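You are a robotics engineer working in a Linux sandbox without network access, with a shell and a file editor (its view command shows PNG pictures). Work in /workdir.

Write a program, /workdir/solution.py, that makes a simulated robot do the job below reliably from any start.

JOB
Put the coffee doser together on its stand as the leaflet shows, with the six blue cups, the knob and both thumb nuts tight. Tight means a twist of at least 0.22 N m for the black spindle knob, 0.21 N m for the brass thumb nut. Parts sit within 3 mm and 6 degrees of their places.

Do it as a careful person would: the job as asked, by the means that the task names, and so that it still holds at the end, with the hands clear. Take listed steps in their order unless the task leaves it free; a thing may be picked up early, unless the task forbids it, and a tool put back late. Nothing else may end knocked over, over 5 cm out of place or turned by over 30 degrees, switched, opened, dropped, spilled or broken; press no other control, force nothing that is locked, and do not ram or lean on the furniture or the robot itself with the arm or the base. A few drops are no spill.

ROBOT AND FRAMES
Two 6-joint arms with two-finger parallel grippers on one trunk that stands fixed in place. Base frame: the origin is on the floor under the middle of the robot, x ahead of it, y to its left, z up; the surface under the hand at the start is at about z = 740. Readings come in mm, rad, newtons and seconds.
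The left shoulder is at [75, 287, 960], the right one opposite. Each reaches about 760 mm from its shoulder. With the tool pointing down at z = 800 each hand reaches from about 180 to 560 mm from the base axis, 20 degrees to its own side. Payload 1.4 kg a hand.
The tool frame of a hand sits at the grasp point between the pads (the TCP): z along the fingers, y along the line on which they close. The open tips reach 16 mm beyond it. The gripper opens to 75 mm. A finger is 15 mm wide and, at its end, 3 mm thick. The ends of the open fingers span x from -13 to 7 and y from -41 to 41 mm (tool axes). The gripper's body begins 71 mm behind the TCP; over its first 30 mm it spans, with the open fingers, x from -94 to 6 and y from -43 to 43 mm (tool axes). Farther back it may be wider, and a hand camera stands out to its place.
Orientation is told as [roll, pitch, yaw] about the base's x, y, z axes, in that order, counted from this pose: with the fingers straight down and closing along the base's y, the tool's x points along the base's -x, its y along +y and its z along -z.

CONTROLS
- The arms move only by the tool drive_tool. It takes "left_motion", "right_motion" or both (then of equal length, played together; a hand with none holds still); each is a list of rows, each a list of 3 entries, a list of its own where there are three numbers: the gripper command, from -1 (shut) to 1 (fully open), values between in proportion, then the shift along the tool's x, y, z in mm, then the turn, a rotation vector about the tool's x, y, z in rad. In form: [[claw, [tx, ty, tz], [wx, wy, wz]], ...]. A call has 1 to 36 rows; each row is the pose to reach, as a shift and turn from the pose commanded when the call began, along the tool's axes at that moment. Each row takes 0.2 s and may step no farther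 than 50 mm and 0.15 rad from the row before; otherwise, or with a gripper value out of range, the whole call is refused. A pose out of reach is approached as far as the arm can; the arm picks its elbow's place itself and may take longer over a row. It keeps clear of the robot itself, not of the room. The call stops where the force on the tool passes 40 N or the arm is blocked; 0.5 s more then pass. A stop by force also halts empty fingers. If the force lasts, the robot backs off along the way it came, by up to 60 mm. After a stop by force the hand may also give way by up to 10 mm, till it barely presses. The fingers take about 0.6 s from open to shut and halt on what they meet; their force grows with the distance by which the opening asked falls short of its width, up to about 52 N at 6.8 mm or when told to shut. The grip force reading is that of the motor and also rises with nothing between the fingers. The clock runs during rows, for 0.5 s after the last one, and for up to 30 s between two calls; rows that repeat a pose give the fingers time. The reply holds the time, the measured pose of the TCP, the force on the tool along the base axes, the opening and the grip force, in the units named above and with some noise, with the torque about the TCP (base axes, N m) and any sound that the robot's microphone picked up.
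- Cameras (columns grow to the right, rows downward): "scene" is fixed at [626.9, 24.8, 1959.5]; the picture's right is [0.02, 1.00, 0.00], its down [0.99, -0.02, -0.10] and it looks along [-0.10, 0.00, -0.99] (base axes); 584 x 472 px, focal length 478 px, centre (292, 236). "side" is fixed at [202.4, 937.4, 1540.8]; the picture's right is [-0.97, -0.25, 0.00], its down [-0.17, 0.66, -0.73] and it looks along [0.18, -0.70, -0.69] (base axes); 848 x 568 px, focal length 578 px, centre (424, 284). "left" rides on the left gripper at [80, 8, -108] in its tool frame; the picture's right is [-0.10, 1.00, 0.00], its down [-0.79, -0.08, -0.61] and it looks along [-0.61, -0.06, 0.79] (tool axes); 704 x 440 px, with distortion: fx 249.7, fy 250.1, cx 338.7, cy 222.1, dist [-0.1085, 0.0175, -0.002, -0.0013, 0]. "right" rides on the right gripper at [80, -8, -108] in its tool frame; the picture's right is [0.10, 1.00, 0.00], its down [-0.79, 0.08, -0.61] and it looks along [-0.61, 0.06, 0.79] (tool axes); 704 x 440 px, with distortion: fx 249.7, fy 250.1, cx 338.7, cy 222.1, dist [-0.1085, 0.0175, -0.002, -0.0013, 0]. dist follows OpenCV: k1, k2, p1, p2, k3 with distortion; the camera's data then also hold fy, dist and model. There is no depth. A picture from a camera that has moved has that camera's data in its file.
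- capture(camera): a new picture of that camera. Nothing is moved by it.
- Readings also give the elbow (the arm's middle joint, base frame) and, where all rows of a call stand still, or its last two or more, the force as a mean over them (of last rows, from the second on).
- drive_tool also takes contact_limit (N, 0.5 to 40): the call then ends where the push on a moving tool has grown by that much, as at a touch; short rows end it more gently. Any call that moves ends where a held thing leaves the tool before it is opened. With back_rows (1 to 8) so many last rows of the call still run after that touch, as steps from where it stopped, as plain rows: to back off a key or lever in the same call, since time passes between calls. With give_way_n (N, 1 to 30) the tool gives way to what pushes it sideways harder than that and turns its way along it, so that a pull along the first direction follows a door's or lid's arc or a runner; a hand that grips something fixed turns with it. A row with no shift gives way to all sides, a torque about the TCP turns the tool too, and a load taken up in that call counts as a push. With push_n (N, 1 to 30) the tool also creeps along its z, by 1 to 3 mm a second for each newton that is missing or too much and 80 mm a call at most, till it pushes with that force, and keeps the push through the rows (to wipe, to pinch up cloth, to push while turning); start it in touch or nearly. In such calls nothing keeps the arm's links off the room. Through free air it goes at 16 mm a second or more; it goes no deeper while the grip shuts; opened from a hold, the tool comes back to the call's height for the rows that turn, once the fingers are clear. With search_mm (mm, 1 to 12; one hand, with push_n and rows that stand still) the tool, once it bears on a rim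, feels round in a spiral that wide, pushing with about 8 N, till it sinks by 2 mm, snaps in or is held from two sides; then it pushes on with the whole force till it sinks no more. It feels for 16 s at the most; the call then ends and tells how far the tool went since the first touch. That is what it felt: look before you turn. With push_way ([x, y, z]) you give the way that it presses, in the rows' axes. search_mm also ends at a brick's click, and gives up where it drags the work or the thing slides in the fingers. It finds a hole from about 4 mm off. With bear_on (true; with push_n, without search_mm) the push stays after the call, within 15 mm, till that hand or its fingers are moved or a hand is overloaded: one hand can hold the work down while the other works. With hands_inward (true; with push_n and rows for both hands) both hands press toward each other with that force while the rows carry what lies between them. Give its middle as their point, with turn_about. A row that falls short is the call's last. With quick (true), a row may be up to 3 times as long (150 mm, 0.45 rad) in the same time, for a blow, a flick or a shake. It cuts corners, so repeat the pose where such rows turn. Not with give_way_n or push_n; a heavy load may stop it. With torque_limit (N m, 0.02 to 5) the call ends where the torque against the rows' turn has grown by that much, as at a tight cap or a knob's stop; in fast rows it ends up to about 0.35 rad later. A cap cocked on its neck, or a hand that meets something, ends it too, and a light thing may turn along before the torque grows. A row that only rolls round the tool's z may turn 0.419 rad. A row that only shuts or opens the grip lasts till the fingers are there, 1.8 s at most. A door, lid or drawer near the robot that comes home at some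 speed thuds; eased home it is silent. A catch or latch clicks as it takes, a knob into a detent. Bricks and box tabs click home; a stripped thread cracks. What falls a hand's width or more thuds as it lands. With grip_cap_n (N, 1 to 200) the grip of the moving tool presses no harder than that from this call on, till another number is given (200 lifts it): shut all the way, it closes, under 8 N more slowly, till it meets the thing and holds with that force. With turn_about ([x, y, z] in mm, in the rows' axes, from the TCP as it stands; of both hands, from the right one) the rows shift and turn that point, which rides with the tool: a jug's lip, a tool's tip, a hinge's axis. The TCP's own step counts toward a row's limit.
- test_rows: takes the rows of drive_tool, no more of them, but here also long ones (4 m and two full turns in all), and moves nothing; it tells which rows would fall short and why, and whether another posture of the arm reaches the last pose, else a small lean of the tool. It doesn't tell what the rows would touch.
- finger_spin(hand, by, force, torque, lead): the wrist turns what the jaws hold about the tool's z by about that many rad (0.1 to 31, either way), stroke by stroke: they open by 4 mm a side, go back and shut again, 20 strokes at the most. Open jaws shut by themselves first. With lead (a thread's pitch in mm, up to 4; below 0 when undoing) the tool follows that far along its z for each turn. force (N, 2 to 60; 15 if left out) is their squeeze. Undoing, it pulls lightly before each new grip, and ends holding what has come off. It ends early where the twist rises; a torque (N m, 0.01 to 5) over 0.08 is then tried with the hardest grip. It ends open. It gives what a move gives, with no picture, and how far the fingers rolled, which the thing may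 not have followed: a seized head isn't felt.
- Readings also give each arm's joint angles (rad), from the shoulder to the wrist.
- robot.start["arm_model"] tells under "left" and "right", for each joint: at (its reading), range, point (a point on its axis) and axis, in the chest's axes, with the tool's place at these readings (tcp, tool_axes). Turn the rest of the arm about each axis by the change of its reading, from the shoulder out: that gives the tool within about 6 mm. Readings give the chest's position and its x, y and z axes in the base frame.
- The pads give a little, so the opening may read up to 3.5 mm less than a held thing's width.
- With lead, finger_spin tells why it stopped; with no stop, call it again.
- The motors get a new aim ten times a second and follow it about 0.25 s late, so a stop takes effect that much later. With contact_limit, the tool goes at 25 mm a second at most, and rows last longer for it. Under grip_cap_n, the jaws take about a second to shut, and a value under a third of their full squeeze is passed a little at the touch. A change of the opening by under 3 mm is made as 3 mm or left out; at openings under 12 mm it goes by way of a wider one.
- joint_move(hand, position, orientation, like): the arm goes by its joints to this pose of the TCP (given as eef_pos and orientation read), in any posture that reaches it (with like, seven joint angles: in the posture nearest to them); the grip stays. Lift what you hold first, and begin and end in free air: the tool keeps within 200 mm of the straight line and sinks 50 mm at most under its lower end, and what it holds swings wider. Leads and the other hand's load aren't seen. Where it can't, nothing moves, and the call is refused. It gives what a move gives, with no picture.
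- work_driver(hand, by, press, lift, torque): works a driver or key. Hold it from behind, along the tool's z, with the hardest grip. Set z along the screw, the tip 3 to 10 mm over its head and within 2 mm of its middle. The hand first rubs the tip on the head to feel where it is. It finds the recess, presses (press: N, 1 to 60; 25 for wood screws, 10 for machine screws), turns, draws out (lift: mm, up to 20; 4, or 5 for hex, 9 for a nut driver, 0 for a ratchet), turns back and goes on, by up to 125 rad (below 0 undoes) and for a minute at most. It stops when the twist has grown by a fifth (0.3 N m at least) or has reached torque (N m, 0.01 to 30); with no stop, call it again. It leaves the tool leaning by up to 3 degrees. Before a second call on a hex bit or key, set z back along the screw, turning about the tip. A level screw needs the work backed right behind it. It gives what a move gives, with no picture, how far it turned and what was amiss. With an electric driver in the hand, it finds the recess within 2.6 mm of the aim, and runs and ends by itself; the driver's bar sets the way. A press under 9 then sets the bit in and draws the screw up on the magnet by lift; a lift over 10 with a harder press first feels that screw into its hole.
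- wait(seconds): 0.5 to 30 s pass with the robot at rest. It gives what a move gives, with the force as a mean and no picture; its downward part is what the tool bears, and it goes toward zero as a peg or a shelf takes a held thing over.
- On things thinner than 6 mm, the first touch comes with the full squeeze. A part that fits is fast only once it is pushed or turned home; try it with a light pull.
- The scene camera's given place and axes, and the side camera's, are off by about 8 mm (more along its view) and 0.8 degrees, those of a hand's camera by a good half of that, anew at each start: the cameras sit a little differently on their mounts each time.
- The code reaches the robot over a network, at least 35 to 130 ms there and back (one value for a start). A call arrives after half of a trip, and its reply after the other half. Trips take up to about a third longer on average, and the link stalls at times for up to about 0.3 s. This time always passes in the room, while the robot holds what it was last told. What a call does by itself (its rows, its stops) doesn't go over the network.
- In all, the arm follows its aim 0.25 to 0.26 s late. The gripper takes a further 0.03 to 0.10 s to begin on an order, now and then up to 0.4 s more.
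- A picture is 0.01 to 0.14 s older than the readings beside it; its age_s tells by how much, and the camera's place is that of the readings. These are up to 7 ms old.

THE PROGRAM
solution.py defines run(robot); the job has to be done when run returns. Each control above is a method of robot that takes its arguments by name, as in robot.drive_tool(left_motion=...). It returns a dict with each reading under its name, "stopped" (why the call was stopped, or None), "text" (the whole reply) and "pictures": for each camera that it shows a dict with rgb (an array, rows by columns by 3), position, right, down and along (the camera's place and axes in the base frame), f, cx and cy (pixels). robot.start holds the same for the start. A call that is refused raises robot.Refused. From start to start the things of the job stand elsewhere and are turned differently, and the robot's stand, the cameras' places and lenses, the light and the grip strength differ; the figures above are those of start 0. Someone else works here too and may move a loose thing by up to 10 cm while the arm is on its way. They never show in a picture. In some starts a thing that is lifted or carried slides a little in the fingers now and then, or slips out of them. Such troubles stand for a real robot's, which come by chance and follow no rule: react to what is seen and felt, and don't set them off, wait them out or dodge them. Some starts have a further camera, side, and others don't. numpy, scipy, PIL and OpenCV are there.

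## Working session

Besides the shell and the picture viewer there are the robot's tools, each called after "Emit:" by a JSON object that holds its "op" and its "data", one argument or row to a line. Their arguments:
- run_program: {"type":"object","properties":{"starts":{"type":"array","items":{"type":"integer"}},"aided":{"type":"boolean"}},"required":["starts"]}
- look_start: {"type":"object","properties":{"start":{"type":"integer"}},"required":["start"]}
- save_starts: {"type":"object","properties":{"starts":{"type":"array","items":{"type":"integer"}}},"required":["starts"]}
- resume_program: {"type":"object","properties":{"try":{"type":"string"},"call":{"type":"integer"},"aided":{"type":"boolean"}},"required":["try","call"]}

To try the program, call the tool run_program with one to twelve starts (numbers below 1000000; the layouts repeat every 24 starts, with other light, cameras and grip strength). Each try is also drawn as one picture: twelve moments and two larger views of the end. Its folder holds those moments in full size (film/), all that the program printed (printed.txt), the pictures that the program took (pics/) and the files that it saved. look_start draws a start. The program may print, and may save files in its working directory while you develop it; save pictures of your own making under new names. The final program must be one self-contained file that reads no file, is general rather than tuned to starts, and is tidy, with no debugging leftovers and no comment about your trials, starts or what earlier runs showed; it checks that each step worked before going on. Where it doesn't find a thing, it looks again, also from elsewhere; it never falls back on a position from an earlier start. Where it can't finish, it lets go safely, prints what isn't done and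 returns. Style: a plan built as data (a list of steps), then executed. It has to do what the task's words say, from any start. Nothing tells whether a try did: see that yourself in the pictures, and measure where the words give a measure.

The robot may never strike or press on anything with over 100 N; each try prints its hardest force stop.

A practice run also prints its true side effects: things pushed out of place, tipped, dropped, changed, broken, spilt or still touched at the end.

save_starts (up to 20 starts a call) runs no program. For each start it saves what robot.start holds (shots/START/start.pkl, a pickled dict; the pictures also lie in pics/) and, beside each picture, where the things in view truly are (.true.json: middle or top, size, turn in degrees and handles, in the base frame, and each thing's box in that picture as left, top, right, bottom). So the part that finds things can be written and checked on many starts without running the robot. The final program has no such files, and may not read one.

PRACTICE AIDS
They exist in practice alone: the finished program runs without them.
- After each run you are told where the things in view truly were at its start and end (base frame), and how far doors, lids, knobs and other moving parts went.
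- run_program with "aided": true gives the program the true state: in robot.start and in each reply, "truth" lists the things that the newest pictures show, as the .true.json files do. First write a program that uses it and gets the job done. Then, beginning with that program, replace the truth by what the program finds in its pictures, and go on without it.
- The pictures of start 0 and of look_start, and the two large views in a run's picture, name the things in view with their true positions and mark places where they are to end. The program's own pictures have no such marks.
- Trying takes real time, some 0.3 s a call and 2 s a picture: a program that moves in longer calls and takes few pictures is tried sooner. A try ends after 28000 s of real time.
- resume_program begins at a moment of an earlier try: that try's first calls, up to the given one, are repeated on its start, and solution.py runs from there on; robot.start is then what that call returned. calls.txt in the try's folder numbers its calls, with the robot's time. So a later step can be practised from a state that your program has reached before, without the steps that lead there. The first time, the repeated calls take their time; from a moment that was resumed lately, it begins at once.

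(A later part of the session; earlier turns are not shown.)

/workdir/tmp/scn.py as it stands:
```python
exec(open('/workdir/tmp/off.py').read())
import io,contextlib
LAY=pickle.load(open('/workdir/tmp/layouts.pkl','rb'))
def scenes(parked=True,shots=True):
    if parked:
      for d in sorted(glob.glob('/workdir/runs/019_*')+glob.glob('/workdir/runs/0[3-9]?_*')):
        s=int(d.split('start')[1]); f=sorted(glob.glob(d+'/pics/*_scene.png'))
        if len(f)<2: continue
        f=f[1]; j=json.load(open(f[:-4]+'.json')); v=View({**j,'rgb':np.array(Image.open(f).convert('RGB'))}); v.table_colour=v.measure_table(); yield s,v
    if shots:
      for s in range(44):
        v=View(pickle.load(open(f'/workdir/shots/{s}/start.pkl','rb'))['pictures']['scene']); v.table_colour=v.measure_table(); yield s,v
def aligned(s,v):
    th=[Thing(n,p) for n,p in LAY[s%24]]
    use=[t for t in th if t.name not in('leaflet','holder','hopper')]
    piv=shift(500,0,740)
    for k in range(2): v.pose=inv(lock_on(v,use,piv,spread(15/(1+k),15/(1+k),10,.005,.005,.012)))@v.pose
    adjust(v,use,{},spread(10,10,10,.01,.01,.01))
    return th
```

```bash
cd /workdir; cat src/i_handling.py src/j_screwing.py src/k_plan.py
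```

```text
# ---------------------------------------------------------------- taking and placing

SLANTS = np.array([0, 4, 8, 12, 16, 20]) * DEG
NO_PUSH = np.zeros(6)
STOP_COST = 3.0


def raised(T, height):
    return shift(z=height) @ T


def part_pose(arm):
    return arm.pose() @ inv(arm.hold)


def misfit(arm, goal):
    return between(goal, part_pose(arm))


def over(thing, hold, height):
    """The tool's pose with the fingertips so high over the part's top."""
    return raised(thing.pose @ hold, thing.high - GRIPS[thing.name].tip + height)


def confirm(bench, view, thing):
    """Makes sure that the part and its neighbours stand where they are thought to."""
    for other in bench.things:
        near = norm(other.middle() - thing.middle()) < 70 + other.reach + thing.reach
        if other.state == 'loose' and near and not bench.was_denied(other) and bench.shows(view, other) is False:
            bench.denied.append(Thing(other.name, other.pose))
            found = bench.find(view, other.name, origin(other.pose)[:2] + grid(-21, 21, -21, 21, 3), without=other)
            if not found or not bench.shows(view, found[0], other):
                bench.things.remove(other)
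                raise Trouble(f'the {other.name} is not where it was')
            other.pose = found[0].pose if other.kind.period else shift(*origin(found[0].pose) - origin(other.pose)) @ other.pose


def reach_for(bench, thing, arm, hold):
    """Brings the open fingers round the part."""
    grip, yaw = GRIPS[thing.name], yaw_of(thing.pose)
    arm.opening = min(grip.width + grip.room + 16, OPEN)
    travel(bench, arm, within_reach(arm, over(thing, hold, 30)))
    confirm(bench, bench.look(arm), thing)
    if not thing.kind.period:
        thing.pose = thing.pose @ turn(2, yaw - yaw_of(thing.pose))
    above = within_reach(arm, over(thing, hold, 4), 0.02)
    path = [*arm.line(above, 12), *arm.line(raised(thing.pose @ hold, 1.5), 7, above)]
    arm.drive(path, grip.width + grip.room + 4)
    view = bench.look(arm, {thing: spread(1, 1, 0, 0, 0, 0.02)} if thing.state == 'loose' else None)
    if not thing.kind.period:
        thing.pose = thing.pose @ turn(2, yaw - yaw_of(thing.pose))
    arm.settle(thing.pose @ hold, apply(inv(hold), [(0, 0, grip.tip)])[0], 1.0, 3)
    print('   settle', between(arm.pose(), thing.pose @ hold) * [1, 1, 1, 1e3, 1e3, 1e3])  #dbg
    return view


def take_hold(bench, thing, arm, hold):
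    grip = GRIPS[thing.name]
    reach_for(bench, thing, arm, hold)
    arm.set_fingers(0.0)
    print('   gap', arm.gap, arm.reply[arm.hand + '_grasp_force'])  #dbg
    if abs(arm.gap - grip.width + 1) > 5:
        raise Trouble(f'the fingers have missed the {thing.name}')
    thing.state, arm.held, arm.hold, arm.least_gap = 'held', thing, inv(thing.pose) @ arm.pose(), arm.gap - 6
    bench.look(arm)
    print('   hold', between(hold, arm.hold) * [1, 1, 1, 1e3, 1e3, 1e3])  #dbg
    arm.load = grip.mass


def pick(bench, grasp):
    thing, arm = grasp.thing, grasp.arm
    print('** pick', thing.name, origin(thing.pose), arm.hand, 'cost %.1f lean %.0f yaw %.0f -> %.0f' % (grasp.cost, np.degrees(np.arccos(-grasp.hold[2, 2])), wrap(yaw_of(thing.pose @ grasp.hold @ DOWN)) / DEG, wrap(yaw_of(grasp.goal @ grasp.hold @ DOWN)) / DEG), origin(grasp.hold), 'to', origin(grasp.goal), 'tilt %.0f t %.0f' % (tilt_of(grasp.goal) / DEG, bench.robot.t))  #dbg
    take_hold(bench, thing, arm, grasp.hold)
    arm.drive(arm.line(within_reach(arm, raised(arm.pose(), 45), 0.02), 10))


def bring(bench, arm, goal, mouth):
    """Carries the held part to just above the level, `mouth` mm over its goal, where it first meets something."""
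    hold = arm.hold  #dbg
    travel(bench, arm, within_reach(arm, raised(goal, mouth + 18) @ arm.hold, 0.0))
    view = bench.look(arm)
    if bench.shows(view, arm.held) is False: print('   NOT SHOWN')  #dbg
    arm.drive(arm.line(raised(goal, mouth + 4) @ arm.hold, 5))
    bench.look(arm)
    print('   slid', between(hold, arm.hold) * [1, 1, 1, 1e3, 1e3, 1e3])  #dbg


def wiggle(arm, part, radius, twist, force, rows=20):
    """Presses the held part down while it circles round this pose and turns to and fro."""
    u = np.arange(1, rows + 1) / rows
    a, size = 2 * np.pi * u * rows / 8, np.minimum(1.3 * u + 0.2, 1) * (u < 0.95)
    poses = shift(radius * size * np.cos(a), radius * size * np.sin(a)) @ part @ turn(2, twist * size * np.sin(0.7 * a))
    arm.drive(arm.joints_for(poses @ arm.hold), wrench=[0, 0, -force, 0, 0, 0])


def lower(bench, arm, goal, mouth, twist, within):
    """Lowers the held part into its place.  Where it hangs, it is wiggled, or lifted and set down a little aside."""
    facing = turn(2, yaw_of(arm.pose() @ DOWN))[:2, :2]
    aside, stuck, miss = np.zeros(2), 0, misfit(arm, goal)
    lowest = miss[2]
    while stuck < 18:
        level = max(miss[2] - (7 if miss[2] > mouth - 3 else 9), -3)
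        target = shift(*aside) @ goal @ turn(2, twist * np.sin(2.1 * stuck) * min(stuck / 4, 1))
        arm.drive(arm.line(raised(target, level) @ arm.hold, 3, raised(target, miss[2]) @ arm.hold), wrench=NO_PUSH)
        short = misfit(arm, goal)[2] > max(level + 4, within)
        if short:
            bench.look(arm)
        miss = misfit(arm, goal)
        print('   stuck' if short else '   at', stuck, miss * [1, 1, 1, 1e3, 1e3, 1e3], aside, arm.reply[arm.hand + '_ft_force'], arm.gap)  #dbg
        if miss[2] < within:
            return
        engaged = miss[2] < mouth - 3
        if miss[2] < lowest - 2.5:
            lowest, aside = miss[2], np.clip(0.6 * miss[:2], -2, 2) if short and engaged else aside * (0.5 if engaged else 1)
            continue
        stuck += 1
        if stuck % 3 == 2:
            wiggle(arm, raised(goal, miss[2] - 1), 2.0 + 0.15 * stuck, twist, 1.5)
            miss, height = misfit(arm, goal), miss[2]
            if miss[2] < height - 2:
                continue
        spiral = np.sqrt(stuck - 1) * facing @ [1.2 * np.cos(2.4 * stuck), 0.7 * np.sin(2.4 * stuck)]
        aside = 0.4 * spiral if engaged else spiral - np.clip(0.4 * (miss[:2] - aside), -1.2, 1.2)
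        arm.drive(arm.line(shift(*aside, miss[2] + 3) @ goal @ arm.hold, 3), wrench=NO_PUSH)
        miss = misfit(arm, goal)
    arm.drive(arm.line(raised(goal, mouth + 15) @ arm.hold, 5), wrench=NO_PUSH)
    raise Trouble(f'the {arm.held.name} does not go in')


def let_go(arm, state):
    """Opens the fingers and draws them off the part."""
    thing, hold, grip = arm.held, arm.hold, GRIPS[arm.held.name]
    arm.load = 0.0
    arm.drive([arm.q], rest=0)
    thing.pose, thing.state, arm.held = part_pose(arm), state, None
    arm.set_fingers(grip.width + grip.room + 2)
    arm.drive(arm.line(within_reach(arm, over(thing, hold, 25), 0.02), 10))


def set_down(bench, arm, place):
    thing = arm.held
    bring(bench, arm, place, 4)
    arm.drive(arm.line(raised(place, -2.5) @ arm.hold, 2.5), wrench=NO_PUSH)
    print('   down', misfit(arm, place) * [1, 1, 1, 1e3, 1e3, 1e3])  #dbg
    let_go(arm, 'loose')
    thing.pose = upright(*origin(thing.pose)[:2], TABLE, yaw_of(thing.pose))
    bench.look(arm)


def slanted(goal, mouth, slant):
    """Where a part that is out of reach when level is let go: tipped toward the robot, just caught on its rods."""
    return raised(goal, mouth - 8) @ turn(0, -slant) if slant else goal


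def move_aside(bench, part, ghosts=()):
    """Puts the part somewhere else on the table, if a hand can."""
    stand_back(bench)
    stop = best_stopover(bench, part, pick_costs(bench, part, bench.things), away=160, ghosts=ghosts)
    if stop.cost < np.inf:
        pick(bench, stop)
        set_down(bench, stop.arm, stop.goal)


def free_up(bench, part, ghosts=()):
    """Moves a neighbour away if that makes the part much easier to get at."""
    limit = least(pick_costs(bench, part, bench.things)) - 2 * STOP_COST
    for other in bench.others(part) if limit > 0 else ():
        if other.state == 'loose' and other.name in GRIPS and norm(other.middle() - part.middle()) < 200 + other.size:
            if least(pick_costs(bench, part, bench.others(other))) < limit:
                return move_aside(bench, other, ghosts)


def loose_parts(bench, name):
    if bench.gone(bench.overview()) or not bench.all(name, 'loose'):
        hunt(bench, name)
    return bench.all(name, 'loose')


def fetch(bench, name, goal, mouth):
    """Picks up such a part in a hold that serves at the goal, after a stop on the table if that is better."""
    for stops_left in (2, 1, 0):
        at_start = {part: pick_costs(bench, part, bench.things) for part in loose_parts(bench, name)}
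        part, grasps, at_goal = min(at_start, key=lambda part: least(at_start[part])), [], {}
        if stops_left and least(at_start[part]) == np.inf:
            free_up(bench, part)
            continue
        things = bench.others(part) if len(at_start) == 1 else bench.things
        for slant, arm in product(SLANTS if name == 'bridge' else [0], bench.arms):
            end, own = slanted(goal, mouth, slant), hold_costs(arm, name)
            costs = place_costs(arm, name, end, things, (8 if slant else mouth) + 8, own < np.inf) + slant / (2.5 * DEG)
            grasps += [best_grasp(part, arm, at_start[part][arm], costs, end, like_turns(name)) for part in at_start]
            costs = (turned_costs(costs) + like_turns(name)[:, None, None, None]).min(0) + own
            at_goal[arm] = np.minimum(costs, at_goal.get(arm, np.inf))
        grasp = min(grasps, key=cost_of)
        if stops_left and least(at_start[part]) + least(at_goal) + STOP_COST + 2 < grasp.cost:
            stand_back(bench)
            stop = best_stopover(bench, part, at_start[part], at_goal)
            print('   direct %.1f stop %.1f' % (grasp.cost, stop.cost))  #dbg
            if stop.cost + STOP_COST < grasp.cost:
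                pick(bench, stop)
                set_down(bench, stop.arm, stop.goal)
                continue
        if grasp.cost == np.inf:
            raise Trouble(f'no hand can take the {name} to its place')
        pick(bench, grasp)
        return grasp


def sits_right(bench, arm, thing, goal, step):
    """Measures where the part that was let go has come to rest, and tells whether that is its place."""
    thing.pose = goal
    view = bench.look(arm, {thing: spread(0.7, 0.7, 1.5, 0.01, 0.01, 0.02)})
    bench.search_for(view, thing, goal, spread(1.5, 1.5, 4 + step.mouth / 4, 0.04, 0.04, 0.02))
    miss = between(goal, thing.pose)
    print('   end', miss * [1, 1, 1, 1e3, 1e3, 1e3], bench.shows(view, thing), DEBUG.truth(bench, thing.name)[:6])  #dbg
    return norm(miss[:2]) < 2.5 and miss[2] < step.within + 1.5 and tilt_of(thing.pose) < 4 * DEG


def put_on(bench, step):
    """Puts a part on the stand, and takes hold of it again if it doesn't come to sit right."""
    goal = bench.one('stand').pose @ step.place
    grasp = fetch(bench, step.part, goal, step.mouth)
    arm, thing, level = grasp.arm, grasp.thing, tilt_of(grasp.goal) < DEG
    mouth = step.mouth if level else 8
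    bring(bench, arm, grasp.goal, mouth)
    for again in range(3):
        if again:
            take_hold(bench, thing, arm, grasp.hold)
        lower(bench, arm, grasp.goal, mouth, step.twist * DEG, step.within if level else 3.5)
        let_go(arm, 'placed')
        if sits_right(bench, arm, thing, grasp.goal if level else goal @ turn(2, yaw_of(inv(goal) @ grasp.goal)), step):
            return
    raise Trouble(f'the {thing.name} does not sit right')


# ---------------------------------------------------------------- screwing

PITCH = {'knob': 1.5, 'nut': 1.25}
TWIST = 0.40        # N m as read: what is aimed at, since the joints' friction shows in the readings
TIGHT = 0.30        # N m as read: what has to be reached at least


def best_stroke(bench, thing, seat):
    """The arm, the hold and the first and last yaw for long and easy strokes."""
    strokes = []
    for arm in bench.arms:
        costs = (hold_costs(arm, thing.name) + place_costs(arm, thing.name, seat, bench.others(thing), 15))[:, 0]
        for steps in range(2, 14):
            runs = np.array([np.roll(costs, k, -1) for k in range(steps + 1)])
            total = (runs.max(0) + runs.mean(0)) / 2 + 60 / steps
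            lean, first = np.unravel_index(total.argmin(), total.shape)
            strokes.append((total.min(), arm, holds_of(thing.name)[lean, 0, 0], YAWS[first], YAWS[first] - steps * YAWS[1]))
    cost, *stroke = min(strokes, key=lambda stroke: stroke[0])
    print('** stroke', stroke[0].hand, 'cost %.1f lean %.0f' % (cost, np.degrees(np.arccos(-stroke[1][2, 2]))), np.array(stroke[2:]) / DEG, 't', bench.robot.t)  #dbg
    if cost == np.inf:
        raise Trouble(f'no hand can turn the {thing.name}')
    return stroke


class Screwing:
    """Turns a knob or nut down stroke by stroke, about its own axis, with the hand leaning as its reach needs."""

    def __init__(self, bench, thing, seat):
        self.bench, self.thing, self.seat, self.grip = bench, thing, seat, GRIPS[thing.name]
        self.arm, self.hold, self.first, self.last = best_stroke(bench, thing, seat)
        self.height = max(between(seat, thing.pose)[2], 0)

    def tool(self, yaw, height):
        return self.seat @ upright(0, 0, height, yaw) @ self.hold

    def yaw(self):
        middle = (self.first + self.last) / 2
        return middle + wrap(yaw_of(inv(self.seat) @ self.arm.pose() @ inv(self.hold)) - middle)

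    def swing(self, start, end, step, drop=0.0):
        """The path of readings from one yaw to another, at about `step` rad a row."""
        u = eased(int(abs(end - start) / step) + 2)
        return self.arm.joints_for(self.tool(start + (end - start) * u, self.height - drop * u))

    def measure(self):
        self.thing.pose = raised(self.seat, self.height)
        self.bench.look(self.arm, {self.thing: spread(0.3, 0.3, 1.0, 0.005, 0.005, 0)})
        print('   height %.1f seen' % self.height, between(self.seat, self.thing.pose)[:3], misfit_tool(self))  #dbg
        self.height = max(between(self.seat, self.thing.pose)[2], 0)

    def turn_down(self):
        """One stroke.  Tells whether it met resistance."""
        lead = PITCH[self.thing.name] / (2 * np.pi)
        path = self.swing(self.first, self.last, 0.06 if self.height < 1.3 else 0.1, lead * (self.first - self.last))
        try:
            self.arm.drive(path, 0.0, [0, 0, -1, 0, 0, 0], rest=0, torque_limit=0.2)
            met = False
        except Trouble as e:
            print('   met', e)  #dbg
            met = True
        print('   stroke yaw %.0f gap %.1f' % (self.yaw() / DEG, self.arm.gap), self.arm.reply[self.arm.hand + '_ft_force'], self.arm.reply[self.arm.hand + '_moment'], misfit_tool(self))  #dbg
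        if self.arm.gap < self.grip.width - 7:
            raise Trouble(f'the fingers have missed the {self.thing.name}')
        self.height = max(self.height - lead * (self.first - self.yaw()), 0)
        return met

    def go_back(self):
        self.arm.drive(self.swing(self.yaw(), self.first, 0.1), self.grip.width + self.grip.room + 2, rest=1)

    def tighten(self):
        """Turns on in small steps.  Gives the twist that both the reading and the wrist's give have shown twice."""
        arm, twists = self.arm, [0.0]
        arm.set_fingers(0.0)
        for yaw in np.arange(self.first, self.last, -2.5 * DEG)[1:25]:
            arm.drive(arm.joints_for(self.tool(yaw, self.height)[None]), wrench=NO_PUSH, rest=3)
            wound = STIFFNESS[5] * (abs(arm.aim - arm.q - arm.bias)[5] - 2 * FRICTION[5])
            twists = sorted(twists + [min(arm.reply[arm.hand + '_moment'][2], wound)])
            print('   twist', arm.reply[arm.hand + '_moment'][2], '%.2f yaw %.1f' % (wound, (self.yaw() - self.first) / DEG), (arm.aim - arm.q) * 1e3, arm.bias * 1e3, arm.gap)  #dbg
            if twists[-2] > TWIST or (len(twists) > 9 and twists[-1] < 0.15):
                break
        arm.drive([arm.q], wrench=NO_PUSH, rest=0)
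        return twists[-2]

    def run(self):
        self.thing.pose = raised(self.seat, self.height)
        reach_for(self.bench, self.thing, self.arm, turn(2, self.first) @ self.hold)
        for count in range(1, int(12 * 2 * np.pi / (self.first - self.last))):
            met = self.turn_down()
            self.go_back()
            if met or count % 4 == 0:
                self.measure()
            if met and self.tighten() > TIGHT:
                break
            if met:
                self.go_back()
        else:
            raise Trouble(f'the {self.thing.name} does not get tight')
        self.arm.set_fingers(self.grip.width + self.grip.room + 2)
        self.measure()
        self.arm.drive(self.arm.line(within_reach(self.arm, raised(self.arm.pose(), 40), 0.02), 10))
        if self.height > 2.5:
            raise Trouble(f'the {self.thing.name} is stuck above its seat')


def misfit_tool(s): return between(s.tool(s.yaw(), s.height), s.arm.pose()) * [1, 1, 1, 1e3, 1e3, 1e3]  #dbg
def screw_down(bench, step):
    seat = bench.one('stand').pose @ step.place
    thing = min(bench.all(step.part, 'placed'), key=lambda thing: norm(thing.middle() - origin(seat)))
    Screwing(bench, thing, seat).run()
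    print('   tight', DEBUG.truth(bench, thing.name))  #dbg


# ---------------------------------------------------------------- the plan

def make_room(bench, _):
    """Moves those parts aside that would be hard to get at once the doser has grown."""
    ghosts = [Thing(step.part, bench.one('stand').pose @ step.place) for step in PLAN if step.action is put_on]
    order = [ghost.name for ghost in ghosts]

    def cost_in_turn(part):
        before = ghosts[:order.index(part.name) + order.count(part.name) - 1]
        left = [thing for thing in bench.things if thing.name not in order[:len(before) + 1]]
        return least(pick_costs(bench, part, before + left))

    for part in [thing for thing in bench.things if thing.name in order]:
        if cost_in_turn(part) > STOP_COST + 2:
            free_up(bench, part, ghosts)
            if cost_in_turn(part) > least(pick_costs(bench, part, bench.things)) + STOP_COST:
                move_aside(bench, part, ghosts)


# place: where the part is to end, in the stand's frame.  mouth: how far over that it first meets something.
# twist: by how many degrees it is turned to and fro where it hangs.  within: how near its place it has to get.
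Step = namedtuple('Step', 'action part place mouth twist within', defaults=(0, 0, 1.2))
PLAN = [
    Step(make_room, 'parts', None),
    Step(put_on, 'plate', upright(0, 0, 45), 84, 2),
    Step(put_on, 'rotor', upright(0, 0, 55), 74, 4),
    *[Step(put_on, 'cup', upright(*pocket, 55), 8) for pocket in POCKETS[[0, 1, 5, 2, 4, 3]]],
    Step(put_on, 'disc', upright(0, 0, 91), 38, 4),
    *[Step(put_on, 'spacer', upright(*post, 58), 70) for post in POSTS],
    Step(put_on, 'knob', upright(0, 0, 121), 8, 0, 4),
    Step(screw_down, 'knob', upright(0, 0, 115)),
    Step(put_on, 'bridge', upright(52, 0, 103, 90 * DEG), 25, 0.5),
    *[step for post in POSTS for step in (Step(put_on, 'nut', upright(*post, 121), 7, 0, 3),
                                          Step(screw_down, 'nut', upright(*post, 115)))],
    Step(put_on, 'hopper', upright(52, 0, 102), 13, 0, 2),
    Step(put_on, 'lid', upright(52, 0, 179), 7, 0, 2),
]


def recover(bench):
    """Gets both hands empty and out of the way, and finds out how things stand."""
    for arm in bench.arms:
        if arm.held and not arm.grips():
            bench.things.remove(arm.held)
            arm.held, arm.load = None, 0.0
        if arm.held:
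            put_aside(bench, arm)
        elif arm.opening < arm.gap + 3:
            arm.set_fingers(min(arm.gap + 12, OPEN))
        if not parked(arm):
            arm.drive(arm.line(within_reach(arm, raised(arm.pose(), 40), 0.02), 8))
    for arm in bench.arms:
        park(bench, arm)
        arm.anchor()
    bench.survey()


def put_aside(bench, arm):
    thing = arm.held
    thing.pose = part_pose(arm)
    hold = between(holds_of(thing.name), arm.hold)
    distance = norm(hold[..., :3]) + 100 * norm(hold[..., 3:])
    stop = best_stopover(bench, thing, {arm: np.where(distance == distance.min(), 0, np.inf)})
    if stop.cost == np.inf:
        raise Trouble(f'there is no room to put the {thing.name} down')
    set_down(bench, arm, stop.goal)


def attempt(bench, action, *arguments):
    """Tries an action a few times and tells whether it has worked."""
    for bench.attempt in range(5):
        try:
            if bench.attempt:
                recover(bench)
            action(bench, *arguments)
            return True
        except Trouble as trouble:
            print('Trouble:', trouble)
    return False


def run(robot):
    bench, steps = Bench(robot), list(PLAN)
    if attempt(bench, prepare):
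        while steps and attempt(bench, steps[0].action, steps[0]):
            steps.pop(0)
            DEBUG.save(bench, 's%02d' % (len(PLAN) - len(steps)))  #dbg
    attempt(bench, recover)
    for step in steps:
        print('Not done:', step.action.__name__.replace('_', ' '), 'the', step.part)
```

```bash
cd /workdir; cat src/d_vision.py; cat dev/build.py dev/debug.py tmp/full.py tmp/common.py
```

```text
# ---------------------------------------------------------------- pictures

def ramp(value, start, end):
    return np.clip((value - start) / (end - start), 0, 1)


class View:
    """A picture with its lens, its pose and whatever of the robot's hand stands in its way."""

    def __init__(self, picture):
        self.rgb = np.asarray(picture['rgb'], np.float32)
        self.height, self.width = self.rgb.shape[:2]
        self.focus = np.array([picture['f'], picture.get('fy', picture['f'])], float)
        self.centre = np.array([picture['cx'], picture['cy']], float)
        self.lens = np.array(picture.get('dist', np.zeros(5)), float)
        axes = np.array([picture['right'], picture['down'], picture['along']], float).T
        self.pose = frame(picture['position'], Rotation.from_matrix(axes).as_matrix())
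        self.smooth = cv2.GaussianBlur(self.rgb, (0, 0), 0.7)
        self.gx = cv2.Sobel(self.smooth, cv2.CV_32F, 1, 0, scale=1 / 8)
        self.gy = cv2.Sobel(self.smooth, cv2.CV_32F, 0, 1, scale=1 / 8)
        self.noise = max(float(np.median(np.sqrt((self.gx[::3, ::3] ** 2).mean(2)))), 0.25)
        self.mount = self.gap = self.table_colour = self.edge_maps = self.colour_maps = None

    def project(self, P):
        """Pixels of points in the camera's frame."""
        z = np.maximum(P[..., 2], 1e-3)
        x, y = np.clip(P[..., 0] / z, -2.6, 2.6), np.clip(P[..., 1] / z, -2.6, 2.6)
        k1, k2, p1, p2, k3 = self.lens
        r2 = x * x + y * y
        k = 1 + r2 * (k1 + r2 * (k2 + r2 * k3))
        u, v = x * k + 2 * p1 * x * y + p2 * (r2 + 2 * x * x), y * k + p1 * (r2 + 2 * y * y) + 2 * p2 * x * y
        return np.stack([u, v], -1) * self.focus + self.centre

    def pixels(self, points):
        return self.project(apply(inv(self.pose), points))

    def inside(self, uv, border=4):
        return ((uv > border) & (uv < np.array([self.width, self.height]) - border)).all(-1)

    def normals(self, points, directions):
        t = unit(self.pixels(points + 0.05 * directions) - self.pixels(points))
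        return np.stack([-t[..., 1], t[..., 0]], -1)

    def sees(self, points, things=()):
        """Which points lie in the picture and behind neither the hand nor one of the things."""
        seen, eye = self.inside(self.pixels(points)), origin(self.pose)
        if self.mount is not None:
            P, lens = apply(self.mount @ inv(self.pose), points), origin(self.mount)
            seen &= (P[:, 2] - lens[2]) > 0.62 * (lens[0] - P[:, 0])
            for finger in finger_frames(self.gap):
                seen[seen] = ~hidden(FINGER, apply(inv(finger), P[seen]), apply(inv(finger), [lens])[0])
        for thing in things:
            seen[seen] = ~thing.hides(points[seen], eye)
        return seen

    def sight(self, points, things):
        """The pixels of a block of points, and which of them are seen; with `things` None, nothing hides them."""
        uv = self.pixels(points)
        return uv, self.inside(uv) if things is None else self.sees(points.reshape(-1, 3), things).reshape(uv.shape[:-1])

    def sample(self, image, uv):
        uv = np.atleast_3d(uv).astype(np.float32)
        return cv2.remap(image, uv[..., 0], uv[..., 1], cv2.INTER_LINEAR, borderMode=cv2.BORDER_REPLICATE)

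    def match(self, uv, normals, blur):
        """How far along its normal each point lies from the nearest clear edge, and how sure that is."""
        offsets = np.arange(-np.ceil(2.5 * blur), np.ceil(2.5 * blur) + 0.1, 0.5)
        nx, ny = normals[:, None, :1], normals[:, None, 1:]
        at, tangent = uv[:, None] + offsets[:, None] * normals[:, None], np.concatenate([-ny, nx], -1)
        gx, gy = (np.mean([self.sample(g, at + s * tangent) for s in (-1.3, 0, 1.3)], 0) for g in (self.gx, self.gy))
        across, along = (np.sqrt((g ** 2).mean(2)) for g in (gx * nx + gy * ny, gy * nx - gx * ny))
        before, here, after = across[:, :-2], across[:, 1:-1], across[:, 2:]
        where = offsets[1:-1] + np.clip((before - after) / np.minimum(4 * (before - 2 * here + after), -1e-9), -0.25, 0.25)
        strength = np.maximum(across - along, 0)[:, 1:-1]
        weight = (here >= before) * (here > after) * (strength / (strength + 6 * self.noise)) ** 2
        weight = weight * np.exp(-0.5 * (where / blur) ** 2)
        total = weight.sum(1)
        return (weight * where).sum(1) / (total + 1e-9), total / (total + 0.12)

    def edge_score(self, uv, normals):
        """How much more edge than usual runs across each normal."""
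        if self.edge_maps is None:
            maps = []
            for c, s in ring(1, 16)[:8].tolist():
                across, along = (np.sqrt((g ** 2).mean(2)) for g in (self.gx * c + self.gy * s, self.gy * c - self.gx * s))
                strength = np.maximum(across - along, 0)
                strength = cv2.GaussianBlur(strength / (strength + 5 * self.noise), (0, 0), 1.0)
                maps.append(strength - cv2.blur(strength, (15, 15)))
            self.edge_maps = np.array(maps) * 4
        way = np.round(np.arctan2(normals[..., 1], normals[..., 0]) * 8 / np.pi).astype(int) % 8
        return self.edge_maps[(way, *self.index(uv))]

    def index(self, uv):
        uv = (uv + 0.5).astype(int)
        return np.clip(uv[..., 1], 0, self.height - 1), np.clip(uv[..., 0], 0, self.width - 1)

    def measure_table(self, things=()):
        points = np.array(list(product(range(280, 700, 12), range(-560, 560, 12), [TABLE])))
        return np.median(self.smooth[self.index(self.pixels(points[self.sees(points, things)]))], 0)

    def colour_score(self, colour, uv):
        """How much each pixel looks like that colour; all are told by their difference from the table's."""
        if self.colour_maps is None:
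            r, g, b = np.moveaxis(np.log((self.smooth + 6) / (self.table_colour + 6)), 2, 0)
            light, blue, green = (r + g + b) / 3, b - r, g - (r + b) / 2
            plain = ramp(blue, -0.55, -0.4) * ramp(blue, 0.25, 0.1)
            glare = ramp(self.smooth.min(2), 205, 235) * ramp(light, 0.08, 0.16)
            grey = np.maximum(plain * ramp(blue, -0.05, -0.12), glare)
            table = ramp(blue, -0.16, -0.08) * ramp(blue, 0.25, 0.12) * ramp(light, -0.9, -0.6) * (1 - glare)
            self.colour_maps = dict(
                blue=ramp(blue, 0.1, 0.3), gold=ramp(blue, -0.3, -0.55) * ramp(green, -0.08, 0.02),
                red=ramp(blue, -0.25, -0.5) * ramp(green, -0.08, -0.2), black=plain * ramp(light, -0.25, -0.55),
                white=grey * ramp(light, -0.15, 0.15), grey=grey * ramp(light, -1.0, -0.6), table=table,
                clear=table * ramp(light, -0.55, -0.4), light=light)
        return self.colour_maps[colour][self.index(uv)]


# ---------------------------------------------------------------- fitting models to a picture

def visible_edges(view, thing, things):
    """Points and directions, in the thing's own frame, of those of its edges that the picture should show.

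    With `things` None, nothing hides them."""
    eye = origin(view.pose)
    step = max(1.2, 3 * norm(thing.middle() - eye) / view.focus[0])
    P, T = outline(thing.solids, thing.local([eye])[0], step)
    if things is None:
        return P, T
    seen = view.sees(apply(thing.pose, P), [other for other in things if other is not thing])
    return P[seen], T[seen]


def adjust(view, things, doubts, camera_doubt, blurs=(3, 2, 1.5, 1, 1), others=()):
    """Moves the camera and the things, each as far as its covariance allows, so that their edges meet the picture's.

    Things with no covariance in `doubts` stay, a held thing goes with the camera, and `others` only hide things.
    Returns how surely each point on each thing's edges was found, and what the picture tells of the camera's pose.
    """
    free = [thing for thing in things if thing in doubts]
    prior = [np.linalg.inv(c) for c in [camera_doubt] + [doubts[thing] for thing in free]]
    moved, support = np.zeros(6 * len(prior)), {}
    H = np.zeros((len(moved), len(moved)))
    for i, blur in enumerate(blurs):
        if i in (0, len(blurs) - 2):
            edges = {thing: visible_edges(view, thing, [*things, *others]) for thing in things}
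        H, b = np.zeros_like(H), np.zeros_like(moved)
        for k, weight in enumerate(prior):
            H[6 * k:6 * k + 6, 6 * k:6 * k + 6], b[6 * k:6 * k + 6] = weight, -weight @ moved[6 * k:6 * k + 6]
        for thing, (P, T) in edges.items():
            if len(P) < 8:
                continue
            W = apply(thing.pose, P)
            uv, normals = view.pixels(W), view.normals(W, T @ thing.pose[:3, :3].T)
            offset, sure = view.match(uv, normals, blur)
            support[thing] = sure
            g = np.stack([((view.pixels(W + step) - uv) * normals).sum(1) / 0.01 for step in 0.01 * np.eye(3)], 1)
            J = np.zeros((len(P), len(moved)))
            if thing.state != 'held':
                J[:, :6] = -np.c_[g, np.cross(W - origin(view.pose), g)]
            if thing in doubts:
                k = 6 + 6 * free.index(thing)
                J[:, k:k + 6] = np.c_[g, np.cross(W - origin(thing.pose), g)]
            H += 0.4 * (J.T * sure) @ J
            b += 0.4 * (J.T * sure) @ offset
        step = np.linalg.solve(H, b) * (1.4 if blur > 1.5 else 1.0)
        moved += step
        for k, thing in enumerate(free):
            thing.pose = twisted(thing.pose, step[6 + 6 * k:12 + 6 * k])
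        before, view.pose = view.pose, twisted(view.pose, step[:6])
        for thing in things:
            if thing.state == 'held':
                thing.pose = view.pose @ inv(before) @ thing.pose
    return support, np.linalg.inv(np.linalg.inv(H)[:6, :6]) - prior[0]


def share(support, things):
    """The share of these things' edges that was found."""
    sure = np.concatenate([support.get(thing, []) for thing in things])
    return sure.mean() if len(sure) else 0.0


def lock_on(view, things, pivot, doubt, others=()):
    """Searches the twists about the pivot, within a wide covariance, for the move that brings the things' edges
    onto the picture's."""
    edges = [(thing, *visible_edges(view, thing, [*things, *others])) for thing in things]
    W = np.vstack([apply(thing.pose, P) for thing, P, _ in edges])
    T = np.vstack([T @ thing.pose[:3, :3].T for thing, _, T in edges])
    if len(W) < 8:
        return np.eye(4)
    W, T = W[::len(W) // 300 + 1], T[::len(W) // 300 + 1]
    normals, random = view.normals(W, T), np.random.default_rng(0)
    scatter, best = np.linalg.cholesky(doubt), np.zeros((1, 6))
    for count, scale in ((5000, 1.1), (60, 0.35), (60, 0.2), (40, 0.1), (40, 0.05)):
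        tries = np.vstack([best, (best[:, None] + scale * random.normal(size=(len(best), count, 6)) @ scatter.T).reshape(-1, 6)])
        uv = view.pixels(apply(twisted(pivot, tries) @ inv(pivot), W))
        best = tries[np.argsort(-(view.edge_score(uv, normals) * view.inside(uv)).sum(1))[:25]]
    return twisted(pivot, best[0]) @ inv(pivot)


def find_mount(view, mount):
    """Where the hand's camera sits, from the outline of the open fingers in its picture."""
    lines = [segment(a, b, 1.8) for a, b in ((TIP, KNEE), (KNEE, HEEL), (PAD_FRONT, PAD_BACK), (BLADE, PAD_FRONT))]
    P, T = (np.vstack(a) for a in zip(*lines))
    fingers = finger_frames(view.gap)
    W, T = np.vstack([apply(f, P) for f in fingers]), np.vstack([T @ f[:3, :3].T for f in fingers])
    view.pose = mount
    normals = view.normals(W, T)
    inward = np.repeat([view.pixels(apply(f, [(-5, 7, -30)]))[0] for f in fingers], len(P), 0) - view.pixels(W)
    inward = normals * np.sign((inward * normals).sum(1, keepdims=True))
    shifts = np.array(list(product(np.arange(-12, 12.1, 1.5), repeat=3)))
    uv, light = view.pixels(W - shifts[:, None]), np.log(view.smooth.mean(2) + 14)
    contrast = np.clip(view.sample(light, uv - 2 * inward) - view.sample(light, uv + 2 * inward), -0.3, 0.5).mean(1)
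    view.pose = shift(*shifts[contrast.argmax()]) @ mount
    prior = np.linalg.inv(spread(4, 4, 4, 0.007, 0.007, 0.007))
    for blur in (3, 2, 2, 1.5, 1, 1, 1):
        uv = view.pixels(W)
        offset, sure = view.match(uv, normals, blur)
        moved = view.project(apply(inv(twisted(view.pose, 1e-4 * np.eye(6))), W))
        J = ((moved - uv) * normals).sum(2) / 1e-4
        step = np.linalg.solve((J * sure) @ J.T + prior, (J * sure) @ offset + prior @ between(view.pose, mount))
        view.pose = twisted(view.pose, step)
    return view.pose


# ---------------------------------------------------------------- searching for things

def template(view, thing):
    """The thing's edges, and points inside and just outside its silhouette, along the outer axes."""
    eye, middle = origin(view.pose), thing.middle()
    pixel = norm(middle - eye) / view.focus[0]
    P, T = outline(thing.solids, thing.local([eye])[0], max(2.5 * pixel, thing.size / 7))
    u = unit(np.cross(middle - eye, [0.6, 0.8, 0.01]))
    v = unit(np.cross(middle - eye, u))
    grid = np.linspace(-1, 1, 21) * (1.15 * thing.size + 4 * pixel)
    plane = (middle + grid[:, None, None] * u + grid[:, None] * v).reshape(-1, 3)
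    covered = hidden(thing.solids, thing.local(2 * plane - eye), thing.local([eye])[0]).reshape(21, 21).astype(np.uint8)
    grown = [cv2.dilate(covered, np.ones((n, n), np.uint8)).ravel() > 0 for n in (3, 5)]
    inner, outer = plane[covered.ravel() > 0], plane[grown[1] & ~grown[0]]
    return apply(thing.pose, P), T @ thing.pose[:3, :3].T, inner[::len(inner) // 50 + 1], outer[::len(outer) // 40 + 1]


def seen_mean(values, seen):
    return (values * seen).sum(1) / np.maximum(seen.sum(1), 0.4 * seen.shape[1] + 1)


def likeness(view, thing, shifts, things=None):
    """How well the picture shows the thing at each of these shifts from its pose; hidden points don't count."""
    edges, directions, inner, outer = template(view, thing)
    (edges_at, edges_seen), (inner_at, inner_seen), (outer_at, outer_seen) = (
        view.sight(points + shifts[:, None], things) for points in (edges, inner, outer))
    colour, table = view.colour_score(thing.kind.colour, inner_at), view.colour_score('table', outer_at)
    if thing.kind.colour == 'clear':
        around = (view.colour_score('light', outer_at) * table).sum(1) / (table.sum(1) + 1e-6)
        colour = 1.6 * colour * ramp(around[:, None] - view.colour_score('light', inner_at), 0.03, 0.12)
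    edge = view.edge_score(edges_at, view.normals(edges, directions))
    return seen_mean(edge, edges_seen) + seen_mean(colour, inner_seen) * (0.6 + 0.4 * seen_mean(table, outer_seen))


def collides(thing, things):
    points = apply(thing.pose, outline(thing.solids, UP * 1e4, 8.0)[0])
    return any(norm(other.middle() - thing.middle()) < other.size + thing.size and other.distance(points).min() < -5
               for other in things) or any(other.name == thing.name and norm(other.middle() - thing.middle()) < 15
                                           for other in things)


def search(view, name, rest, spots, yaws, things, count=1):
    """The best places for such a thing among the spots on the table, as (score, thing), best first.

    `rest` is its pose at the table's origin, and `things` are those that are known to be there."""
    probe, found = Thing(name, rest), []
    spots = np.c_[spots, np.zeros(len(spots))]
    spots = spots[view.inside(view.pixels(spots + probe.middle()), -20)]
    if len(spots) == 0:
        return []
    hints = spots[:, None] + apply(rest, outline(probe.solids, UP * 1e4, probe.size / 2)[0][::4] * [0.7, 0.7, 1])
    spots = spots[view.colour_score(probe.kind.colour, view.pixels(hints)).mean(1) > 0.3]
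    cell = norm(spots.mean(0) + probe.middle() - origin(view.pose)) / 6 if len(spots) else 1
    cells = np.unique(np.round(spots / cell), axis=0, return_inverse=True)[1].ravel()
    for k, yaw in product(np.unique(cells), yaws):
        group = spots[cells == k]
        probe.pose = upright(*group.mean(0), yaw) @ rest
        scores = likeness(view, probe, group - group.mean(0))
        found += [(scores[i], group[i], yaw) for i in np.argsort(-scores)[:40]]
    tried, results = [], []
    for _, spot, yaw in sorted(found, key=lambda f: -f[0]):
        if len(tried) == 2 * count + 5:
            break
        probe = Thing(name, upright(*spot, yaw) @ rest)
        if all(norm(spot - other) > 0.6 * min(probe.size, 40) for other in tried) and not collides(probe, things):
            tried.append(spot)
            results.append((polish(view, probe, things, len(yaws) == 1), probe))
    best = []
    for score, probe in sorted(results, key=lambda r: -r[0]):
        if not collides(probe, things + [other for _, other in best]):
            best.append((score, probe))
    return best[:count]


def polish(view, thing, things, spin):
    """Fits a thing that lies on the table to the picture, after trying all of its turns if `spin`; gives its score."""
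    if spin and thing.name in ('plate', 'rotor', 'disc'):
        poses, scores = thing.pose @ turn(2, np.arange(0, thing.kind.period, 5 * DEG)), []
        adjust(view, [thing], {thing: ON_TABLE}, STILL, (2, 1.5), things)
        poses[:, :3, 3] = origin(thing.pose)
        for thing.pose in poses:
            scores.append(likeness(view, thing, np.zeros((1, 3)))[0])
        thing.pose = poses[np.argmax(scores)]
    adjust(view, [thing], {thing: ON_TABLE}, STILL, (2, 1.5, 1, 1), things)
    return likeness(view, thing, np.zeros((1, 3)), things)[0]


def grid(x0, x1, y0, y1, step):
    return np.array(list(product(np.arange(x0, x1 + 0.1, step), np.arange(y0, y1 + 0.1, step))))


STILL = spread(0, 0, 0, 0, 0, 0)
ON_TABLE = spread(4, 4, 0, 0, 0, 0.08)
import sys,glob
src=''.join(open(f).read() for f in sorted(glob.glob('/workdir/src/*.py')))
for extra in sys.argv[1:]: src+='\n\n'+open(extra).read()
open('/workdir/solution.py','w').write(src)
compile(src,'solution.py','exec')
import pickle,os,time,sys
np.set_printoptions(precision=1,suppress=True,linewidth=200)
class Counting:
    def __init__(s,robot): s._r=robot; s.n=0; s.start=robot.start; s.Refused=robot.Refused; s.truth=None; s.t=0
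    def __getattr__(s,k):
        f=getattr(s._r,k)
        def g(**kw):
            s.n+=1; r=f(**kw)
            if r.get('truth'): s.truth=r['truth']
            s.t=r.get('t',s.t)
            if k=='capture': s.pic=r['pictures'][kw['camera']]
            t=r.get('text','')
            odd=[l for l in t.split('\n') if l and not l.startswith(('t:','left_','right_','chest')) and 'joints allow' not in l]
            if odd and k!='capture': print('   [%d %s] %s'%(s.n,k,' | '.join(odd)[:400]))
            return r
        return g
class Debug:
    looks=[];drives=[]
    def drive(s,arm,start,path,wrench):
        s.drives.append(dict(n=arm.robot.n,hand=arm.hand,start=start,path=path,q=arm.q,aim=arm.aim,drag=arm.drag,load=arm.load,bias=arm.bias,wrench=wrench,F=np.r_[arm.reply[arm.hand+'_ft_force'],arm.reply[arm.hand+'_moment']],held=arm.held and arm.held.name))
        pickle.dump(s.drives,open('drives.pkl','wb'))
    def look(s,bench,arm,view,predicted):
        r=bench.robot; d=between(predicted,view.pose)
        sup=' '.join('%s%.2f'%(t.name[:3],v.mean()) for t,v in view.support.items() if t.state!='loose' or norm(t.middle()-origin(arm.pose()))<100)
        print('   look#%d %s d'%(r.n,arm.hand[0]),d[:3],d[3:]*1e3,sup)
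        s.looks.append(dict(n=r.n,hand=arm.hand,pose=view.pose,mount=arm.mount,gap=arm.gap,q=arm.q,load=arm.load,things=[(t.name,t.pose,t.state) for t in bench.things],pic={k:v for k,v in r.pic.items() if k!='rgb'},truth=r.truth))
        pickle.dump(s.looks,open('looks.pkl','wb'))
    def truth(s,bench,name):
        return [(t['centre'],t['yaw'],t['tilt']) for t in (bench.robot.truth or []) if name in t['name']]
    def save(s,bench,tag):
        robot=bench.robot
        bench.robot=None
        for a in bench.arms: a.robot=None
        try:
            import copyreg
            st=dict(things=[(t.name,t.pose,t.state) for t in bench.things],tc=bench.table_colours,denied=[(t.name,t.pose) for t in bench.denied],arms=[{k:(bench.things.index(v) if k=='held' and v else v) for k,v in a.__dict__.items() if k not in('reply','robot')} for a in bench.arms],n=robot.n)
            pickle.dump(st,open('state_%s.pkl'%tag,'wb')); print('== state',tag,'call',robot.n,'t',robot.t)
        finally:
            bench.robot=robot
            for a in bench.arms: a.robot=robot
    def load(s,bench,st):
        bench.things=[]
        for n,p,state in st['things']:
            if n=='spindle': continue
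            t=Thing(n,p);t.state=state;bench.things.append(t)
        bench.table_colours=st['tc']; bench.denied=[Thing(*d) for d in st.get('denied',[])]
        for a,d in zip(bench.arms,st['arms']):
            a.__dict__.update(d)
            if d['held'] is not None: a.held=bench.things[d['held']]
        bench.robot.n=st['n']
DEBUG=Debug()
_run=run
def run(robot):
    import traceback
    out=sys.stdout; sys.stdout=open('log.txt','w',buffering=1); r=Counting(robot); t0=time.process_time()
    try: _run(r)
    except Exception: traceback.print_exc(file=sys.stdout); raise
    finally:
        print('END t',r.t,'calls',r.n,'cpu',time.process_time()-t0); sys.stdout=out
        print(''.join(l for l in open('log.txt') if l.startswith(('Trouble','Not done','END')))[:900])
def grab(bench,thing,goal,mouth):
    g=choose(bench,thing,goal,mouth+20)
    print('**',thing.name,g.arm.hand,'cost %.1f lean %.0f yaw %.0f -> %.0f'%(g.cost,np.degrees(np.arccos(-g.hold[2,2])),wrap(yaw_of(thing.pose@g.hold@DOWN))/DEG,wrap(yaw_of(g.goal@g.hold@DOWN))/DEG))
    pick(bench,thing,g); bring(bench,g.arm,g.goal,mouth); return g
def fit(bench,thing,goal,mouth,twist=0):
    g=grab(bench,thing,goal,mouth); lower(bench,g.arm,g.goal,twist); let_go(bench,g.arm,'placed')
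    thing.pose=goal
    bench.look(g.arm); print('   end',between(goal,thing.pose)*[1,1,1,1e3,1e3,1e3],DEBUG.truth(bench,thing.name)[:6])

def resume(robot,run,tag):
    bench=Bench(Counting(robot)); DEBUG.load(bench,pickle.load(open('/workdir/runs/%s/state_%s.pkl'%(run,tag),'rb'))); return bench
```

```bash
cd /workdir; cat runs/028_start*/log.txt | grep -o '^   \[[0-9]* [a-z_]*\] .*' | sed 's/^   \[[0-9]* //; s/[0-9.-]\+/N/g' | sort | uniq -c | sort -rn | cut -c1-420 | head -20; cat tmp/p5.py tmp/short.sh tmp/off.py; grep -h -m3 -i "joints allow" -r runs/028_start211/*.txt | cut -c1-400
```

```text
     34 drive_tool] stopped in row N (left hand): the torque grew by the amount asked; the commanded pose is now the measured one
      4 drive_tool] stopped in row N (right hand): the torque grew by the amount asked; the commanded pose is now the measured one
      3 drive_tool] right hand out of reach, approached as far as the arm can: row N (row N: the arm would meet the robot's body; short by N mm and N rad)
      1 drive_tool] left hand out of reach, approached as far as the arm can: row N (row N: the arm would meet the robot's body; short by N mm and N rad)
      1 drive_tool] left hand out of reach, approached as far as the arm can: row N (row N: the arm can't take that pose from this posture; short by N mm and N rad)
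# dry planning of all layouts
exec(open('/workdir/tmp/scn.py').read())
err=float(sys.argv[1]); which=eval(sys.argv[2])
class V:
    def pixels(s,P): return P
    def colour_score(s,c,P): return 1.0*(P[...,0]>s.edge)*(P[...,1]<600)
for s in which:
    b=Bench(Fake(s)); b.robot.t=0; b.things=[Thing('platform',np.eye(4))]+[Thing(n,p) for n,p in LAY[s]]
    S=b.one('stand').pose; v=V(); v.edge=S[0,3]-273
    for a in b.arms:
        a.pose_at=(lambda a:lambda q:twisted(chain(a.side,q)[0],np.r_[0,0,0,turn(2,-a.side*0.4)[:3,:3]@[0,err,0]]))(a)
    out=[]
    def stand_back(b): pass
    b.overview=lambda:v; b.gone=lambda v:[]
    def hunt(b,n): raise Trouble('none')
    def pick(b,g):
        g.arm.held=g.thing; out.append('%s:%s%.0f/%.0f%s'%(g.thing.name[:3],g.arm.hand[0],g.cost,np.degrees(np.arccos(-g.hold[2,2])),'~%.0f,%.0f'%(tilt_of(g.goal)/DEG,norm(origin(g.hold)[:2])) if g.thing.name=='bridge' else ''))
    def set_down(b,arm,pl): arm.held.pose=pl; arm.held=None; out[-1]+='>(%.0f,%.0f)'%tuple(origin(pl)[:2])
    t0=time.time()
    for st in PLAN:
        goal=None if st.place is None else S@st.place
        try:
          with contextlib.redirect_stdout(io.StringIO()):
            if st.action is make_room: make_room(b,st); out.append('|')
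            elif st.action is put_on:
                g=fetch(b,st.part,goal,st.mouth); g.thing.pose=goal; g.thing.state='placed'; g.arm.held=None; last=g.thing
            else:
                last.pose=goal; k=best_stroke(b,last,goal); out.append('[%s%.0f/%.0f]'%(k[0].hand[0],(k[2]-k[3])/DEG,np.degrees(np.arccos(-k[1][2,2]))))
        except Trouble as e:
            out.append('!!'+st.part+' '+str(e)[:8]); l=b.all(st.part,'loose')
            last=l[0] if l else Thing(st.part,goal); last.pose=goal; last.state='placed'
    print(s,'%.0fs'%(time.time()-t0),' '.join(out),flush=True)
sed -E ':a; s/ (pla|rot|cup|dis|spa|kno|nut|hop|lid):[lr][0-3]\/[0-9]+( |$)/ /; ta'
exec(open('/workdir/dev/lib.py').read())
exec(open('/workdir/dev/debug.py').read())
np.set_printoptions(precision=2,suppress=True,linewidth=190)
class Fake:
    def __init__(s,start=0): s.start=pickle.load(open(f'/workdir/shots/{start}/start.pkl','rb')); s.n=0
def load(run,tag):
    b=Bench(Fake()); DEBUG.load(b,pickle.load(open(glob.glob('/workdir/runs/%s*/state_%s.pkl'%(run,tag))[0],'rb'))); return b
from PIL import Image
def views(run):
    d=glob.glob('/workdir/runs/%s*'%run)[0]
    looks=pickle.load(open(d+'/looks.pkl','rb'))
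    files={}
    for f in sorted(glob.glob(d+'/pics/*.json')):
        if 'true' in f: continue
        j=json.load(open(f)); files[tuple(np.round(j['position'],1))]=f[:-5]+'.png'
    for L in looks:
        f=files.get(tuple(np.round(L['pic']['position'],1)))
        if not f: continue
        v=View({**L['pic'],'rgb':np.array(Image.open(f).convert('RGB'))}); v.pose=L['pose']; v.mount=L['mount']; v.gap=L['gap']
        th=[]
        for n,p,s in L['things']:
            if n=='spindle': continue
            t=Thing(n,p);t.state=s;th.append(t)
        v.table_colour=v.measure_table(th); v.n=L['n']; v.L=L
        yield v,th
def rigid(A,B):
    a,b=A.mean(0),B.mean(0); H=(A-a).T@(B-b); t=np.arctan2(H[0,1]-H[1,0],H[0,0]+H[1,1]); R=turn(2,t)[:2,:2]; return lambda P:(P-a)@R.T+b
def compare(things,s):
    T=truth(s); pairs=[]
    for n,c,yaw in T:
        t=min([t for t in things if t.name==n],key=lambda t:norm(origin(t.pose)[:2]-c[:2])); pairs.append((n,c,yaw,t))
    f=rigid(np.array([origin(p[3].pose)[:2] for p in pairs]),np.array([p[1][:2] for p in pairs]))
    return [(n,norm(f(origin(t.pose)[:2])-c[:2]),wrap(yaw_of(t.pose)-(yaw+90*(n!='bridge'))*DEG,t.kind.period)/DEG if t.kind.period else 0) for n,c,yaw,t in pairs]
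```

```bash
cd /workdir; grep -h "Trouble" runs/028_start*/log.txt | sed 's/[0-9.-]\+/N/g' | sort | uniq -c | sort -rn | cut -c1-250; grep -h "^END" runs/028_start*/log.txt; nproc; ls runs/028_start211 | head -50; cat tmp/q4.py | head -40
```

```text
     10 Trouble: the left arm has no free way
      5 Trouble: the cup is not where it was
      5 Trouble: no hand can take the nut to its place
      3 Trouble: the hopper is not where it was
      2 Trouble: the red cup is not where it was
      2 Trouble: the knob does not go in
      1 Trouble: the nut is not where it was
      1 Trouble: the lid does not go in
      1 Trouble: the fingers have missed the nut
      1 Trouble: the disc is not where it was
      1 Trouble: the bridge is not where it was
END t 1816.6 calls 665 cpu 171.456649701
END t 1841.8 calls 651 cpu 146.15457969300002
END t 1832.3 calls 641 cpu 165.331203345
END t 2087.2 calls 746 cpu 173.843644165
END t 1932.8 calls 667 cpu 151.212247225
END t 1948.5 calls 690 cpu 222.775135151
END t 1534.8 calls 617 cpu 194.393848204
END t 2300.6 calls 831 cpu 179.00697777599999
END t 1956.2 calls 706 cpu 173.145903638
END t 2280.3 calls 792 cpu 346.08999766
END t 1999.0 calls 711 cpu 149.154333756
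END t 2162.4 calls 822 cpu 204.529605517
2
calls.txt
drives.pkl
film
film.png
log.txt
looks.pkl
pics
printed.txt
solution.py
state_ready.pkl
state_s01.pkl
state_s02.pkl
state_s03.pkl
state_s04.pkl
state_s05.pkl
state_s06.pkl
state_s07.pkl
state_s08.pkl
state_s09.pkl
state_s10.pkl
state_s11.pkl
state_s12.pkl
state_s13.pkl
state_s14.pkl
state_s15.pkl
state_s16.pkl
state_s17.pkl
state_s18.pkl
state_s19.pkl
exec(open('/workdir/tmp/off.py').read())
np.set_printoptions(precision=0,linewidth=200,suppress=True)
for f in sorted(glob.glob('runs/0[23]*/state_ready.pkl')):
    run=f.split('/')[1]
    try: b=load(run,'ready')
    except Exception as e: continue
    o=[]
    for arm in b.arms:
        T=upright(*shoulder(arm.side)[:2],0,-arm.side*0.4)@shift(660,0,765)@pointing(0,55*DEG); q=solve_joints(arm.side,T)
        e=between(T,arm.pose_at(q)); R=turn(2,-arm.side*0.4)[:3,:3]; o+= [np.r_[R.T@e[:3],R.T@e[3:]*1e3]]
    print(run,*o)
D=[]
for f in glob.glob('runs/028*/drives.pkl'):
    for d in pickle.load(open(f,'rb')):
        if d['n']<330 and d['wrench'] is None:
            s=SIDE[d['hand']]; e=between(chain(s,d['path'][-1])[0],chain(s,d['q'])[0]); D.append([norm(e[:3]),norm(e[3:])*1e3])
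np.set_printoptions(precision=1); print(np.percentile(D,[50,75,90,95,99,100],axis=0).T)
```

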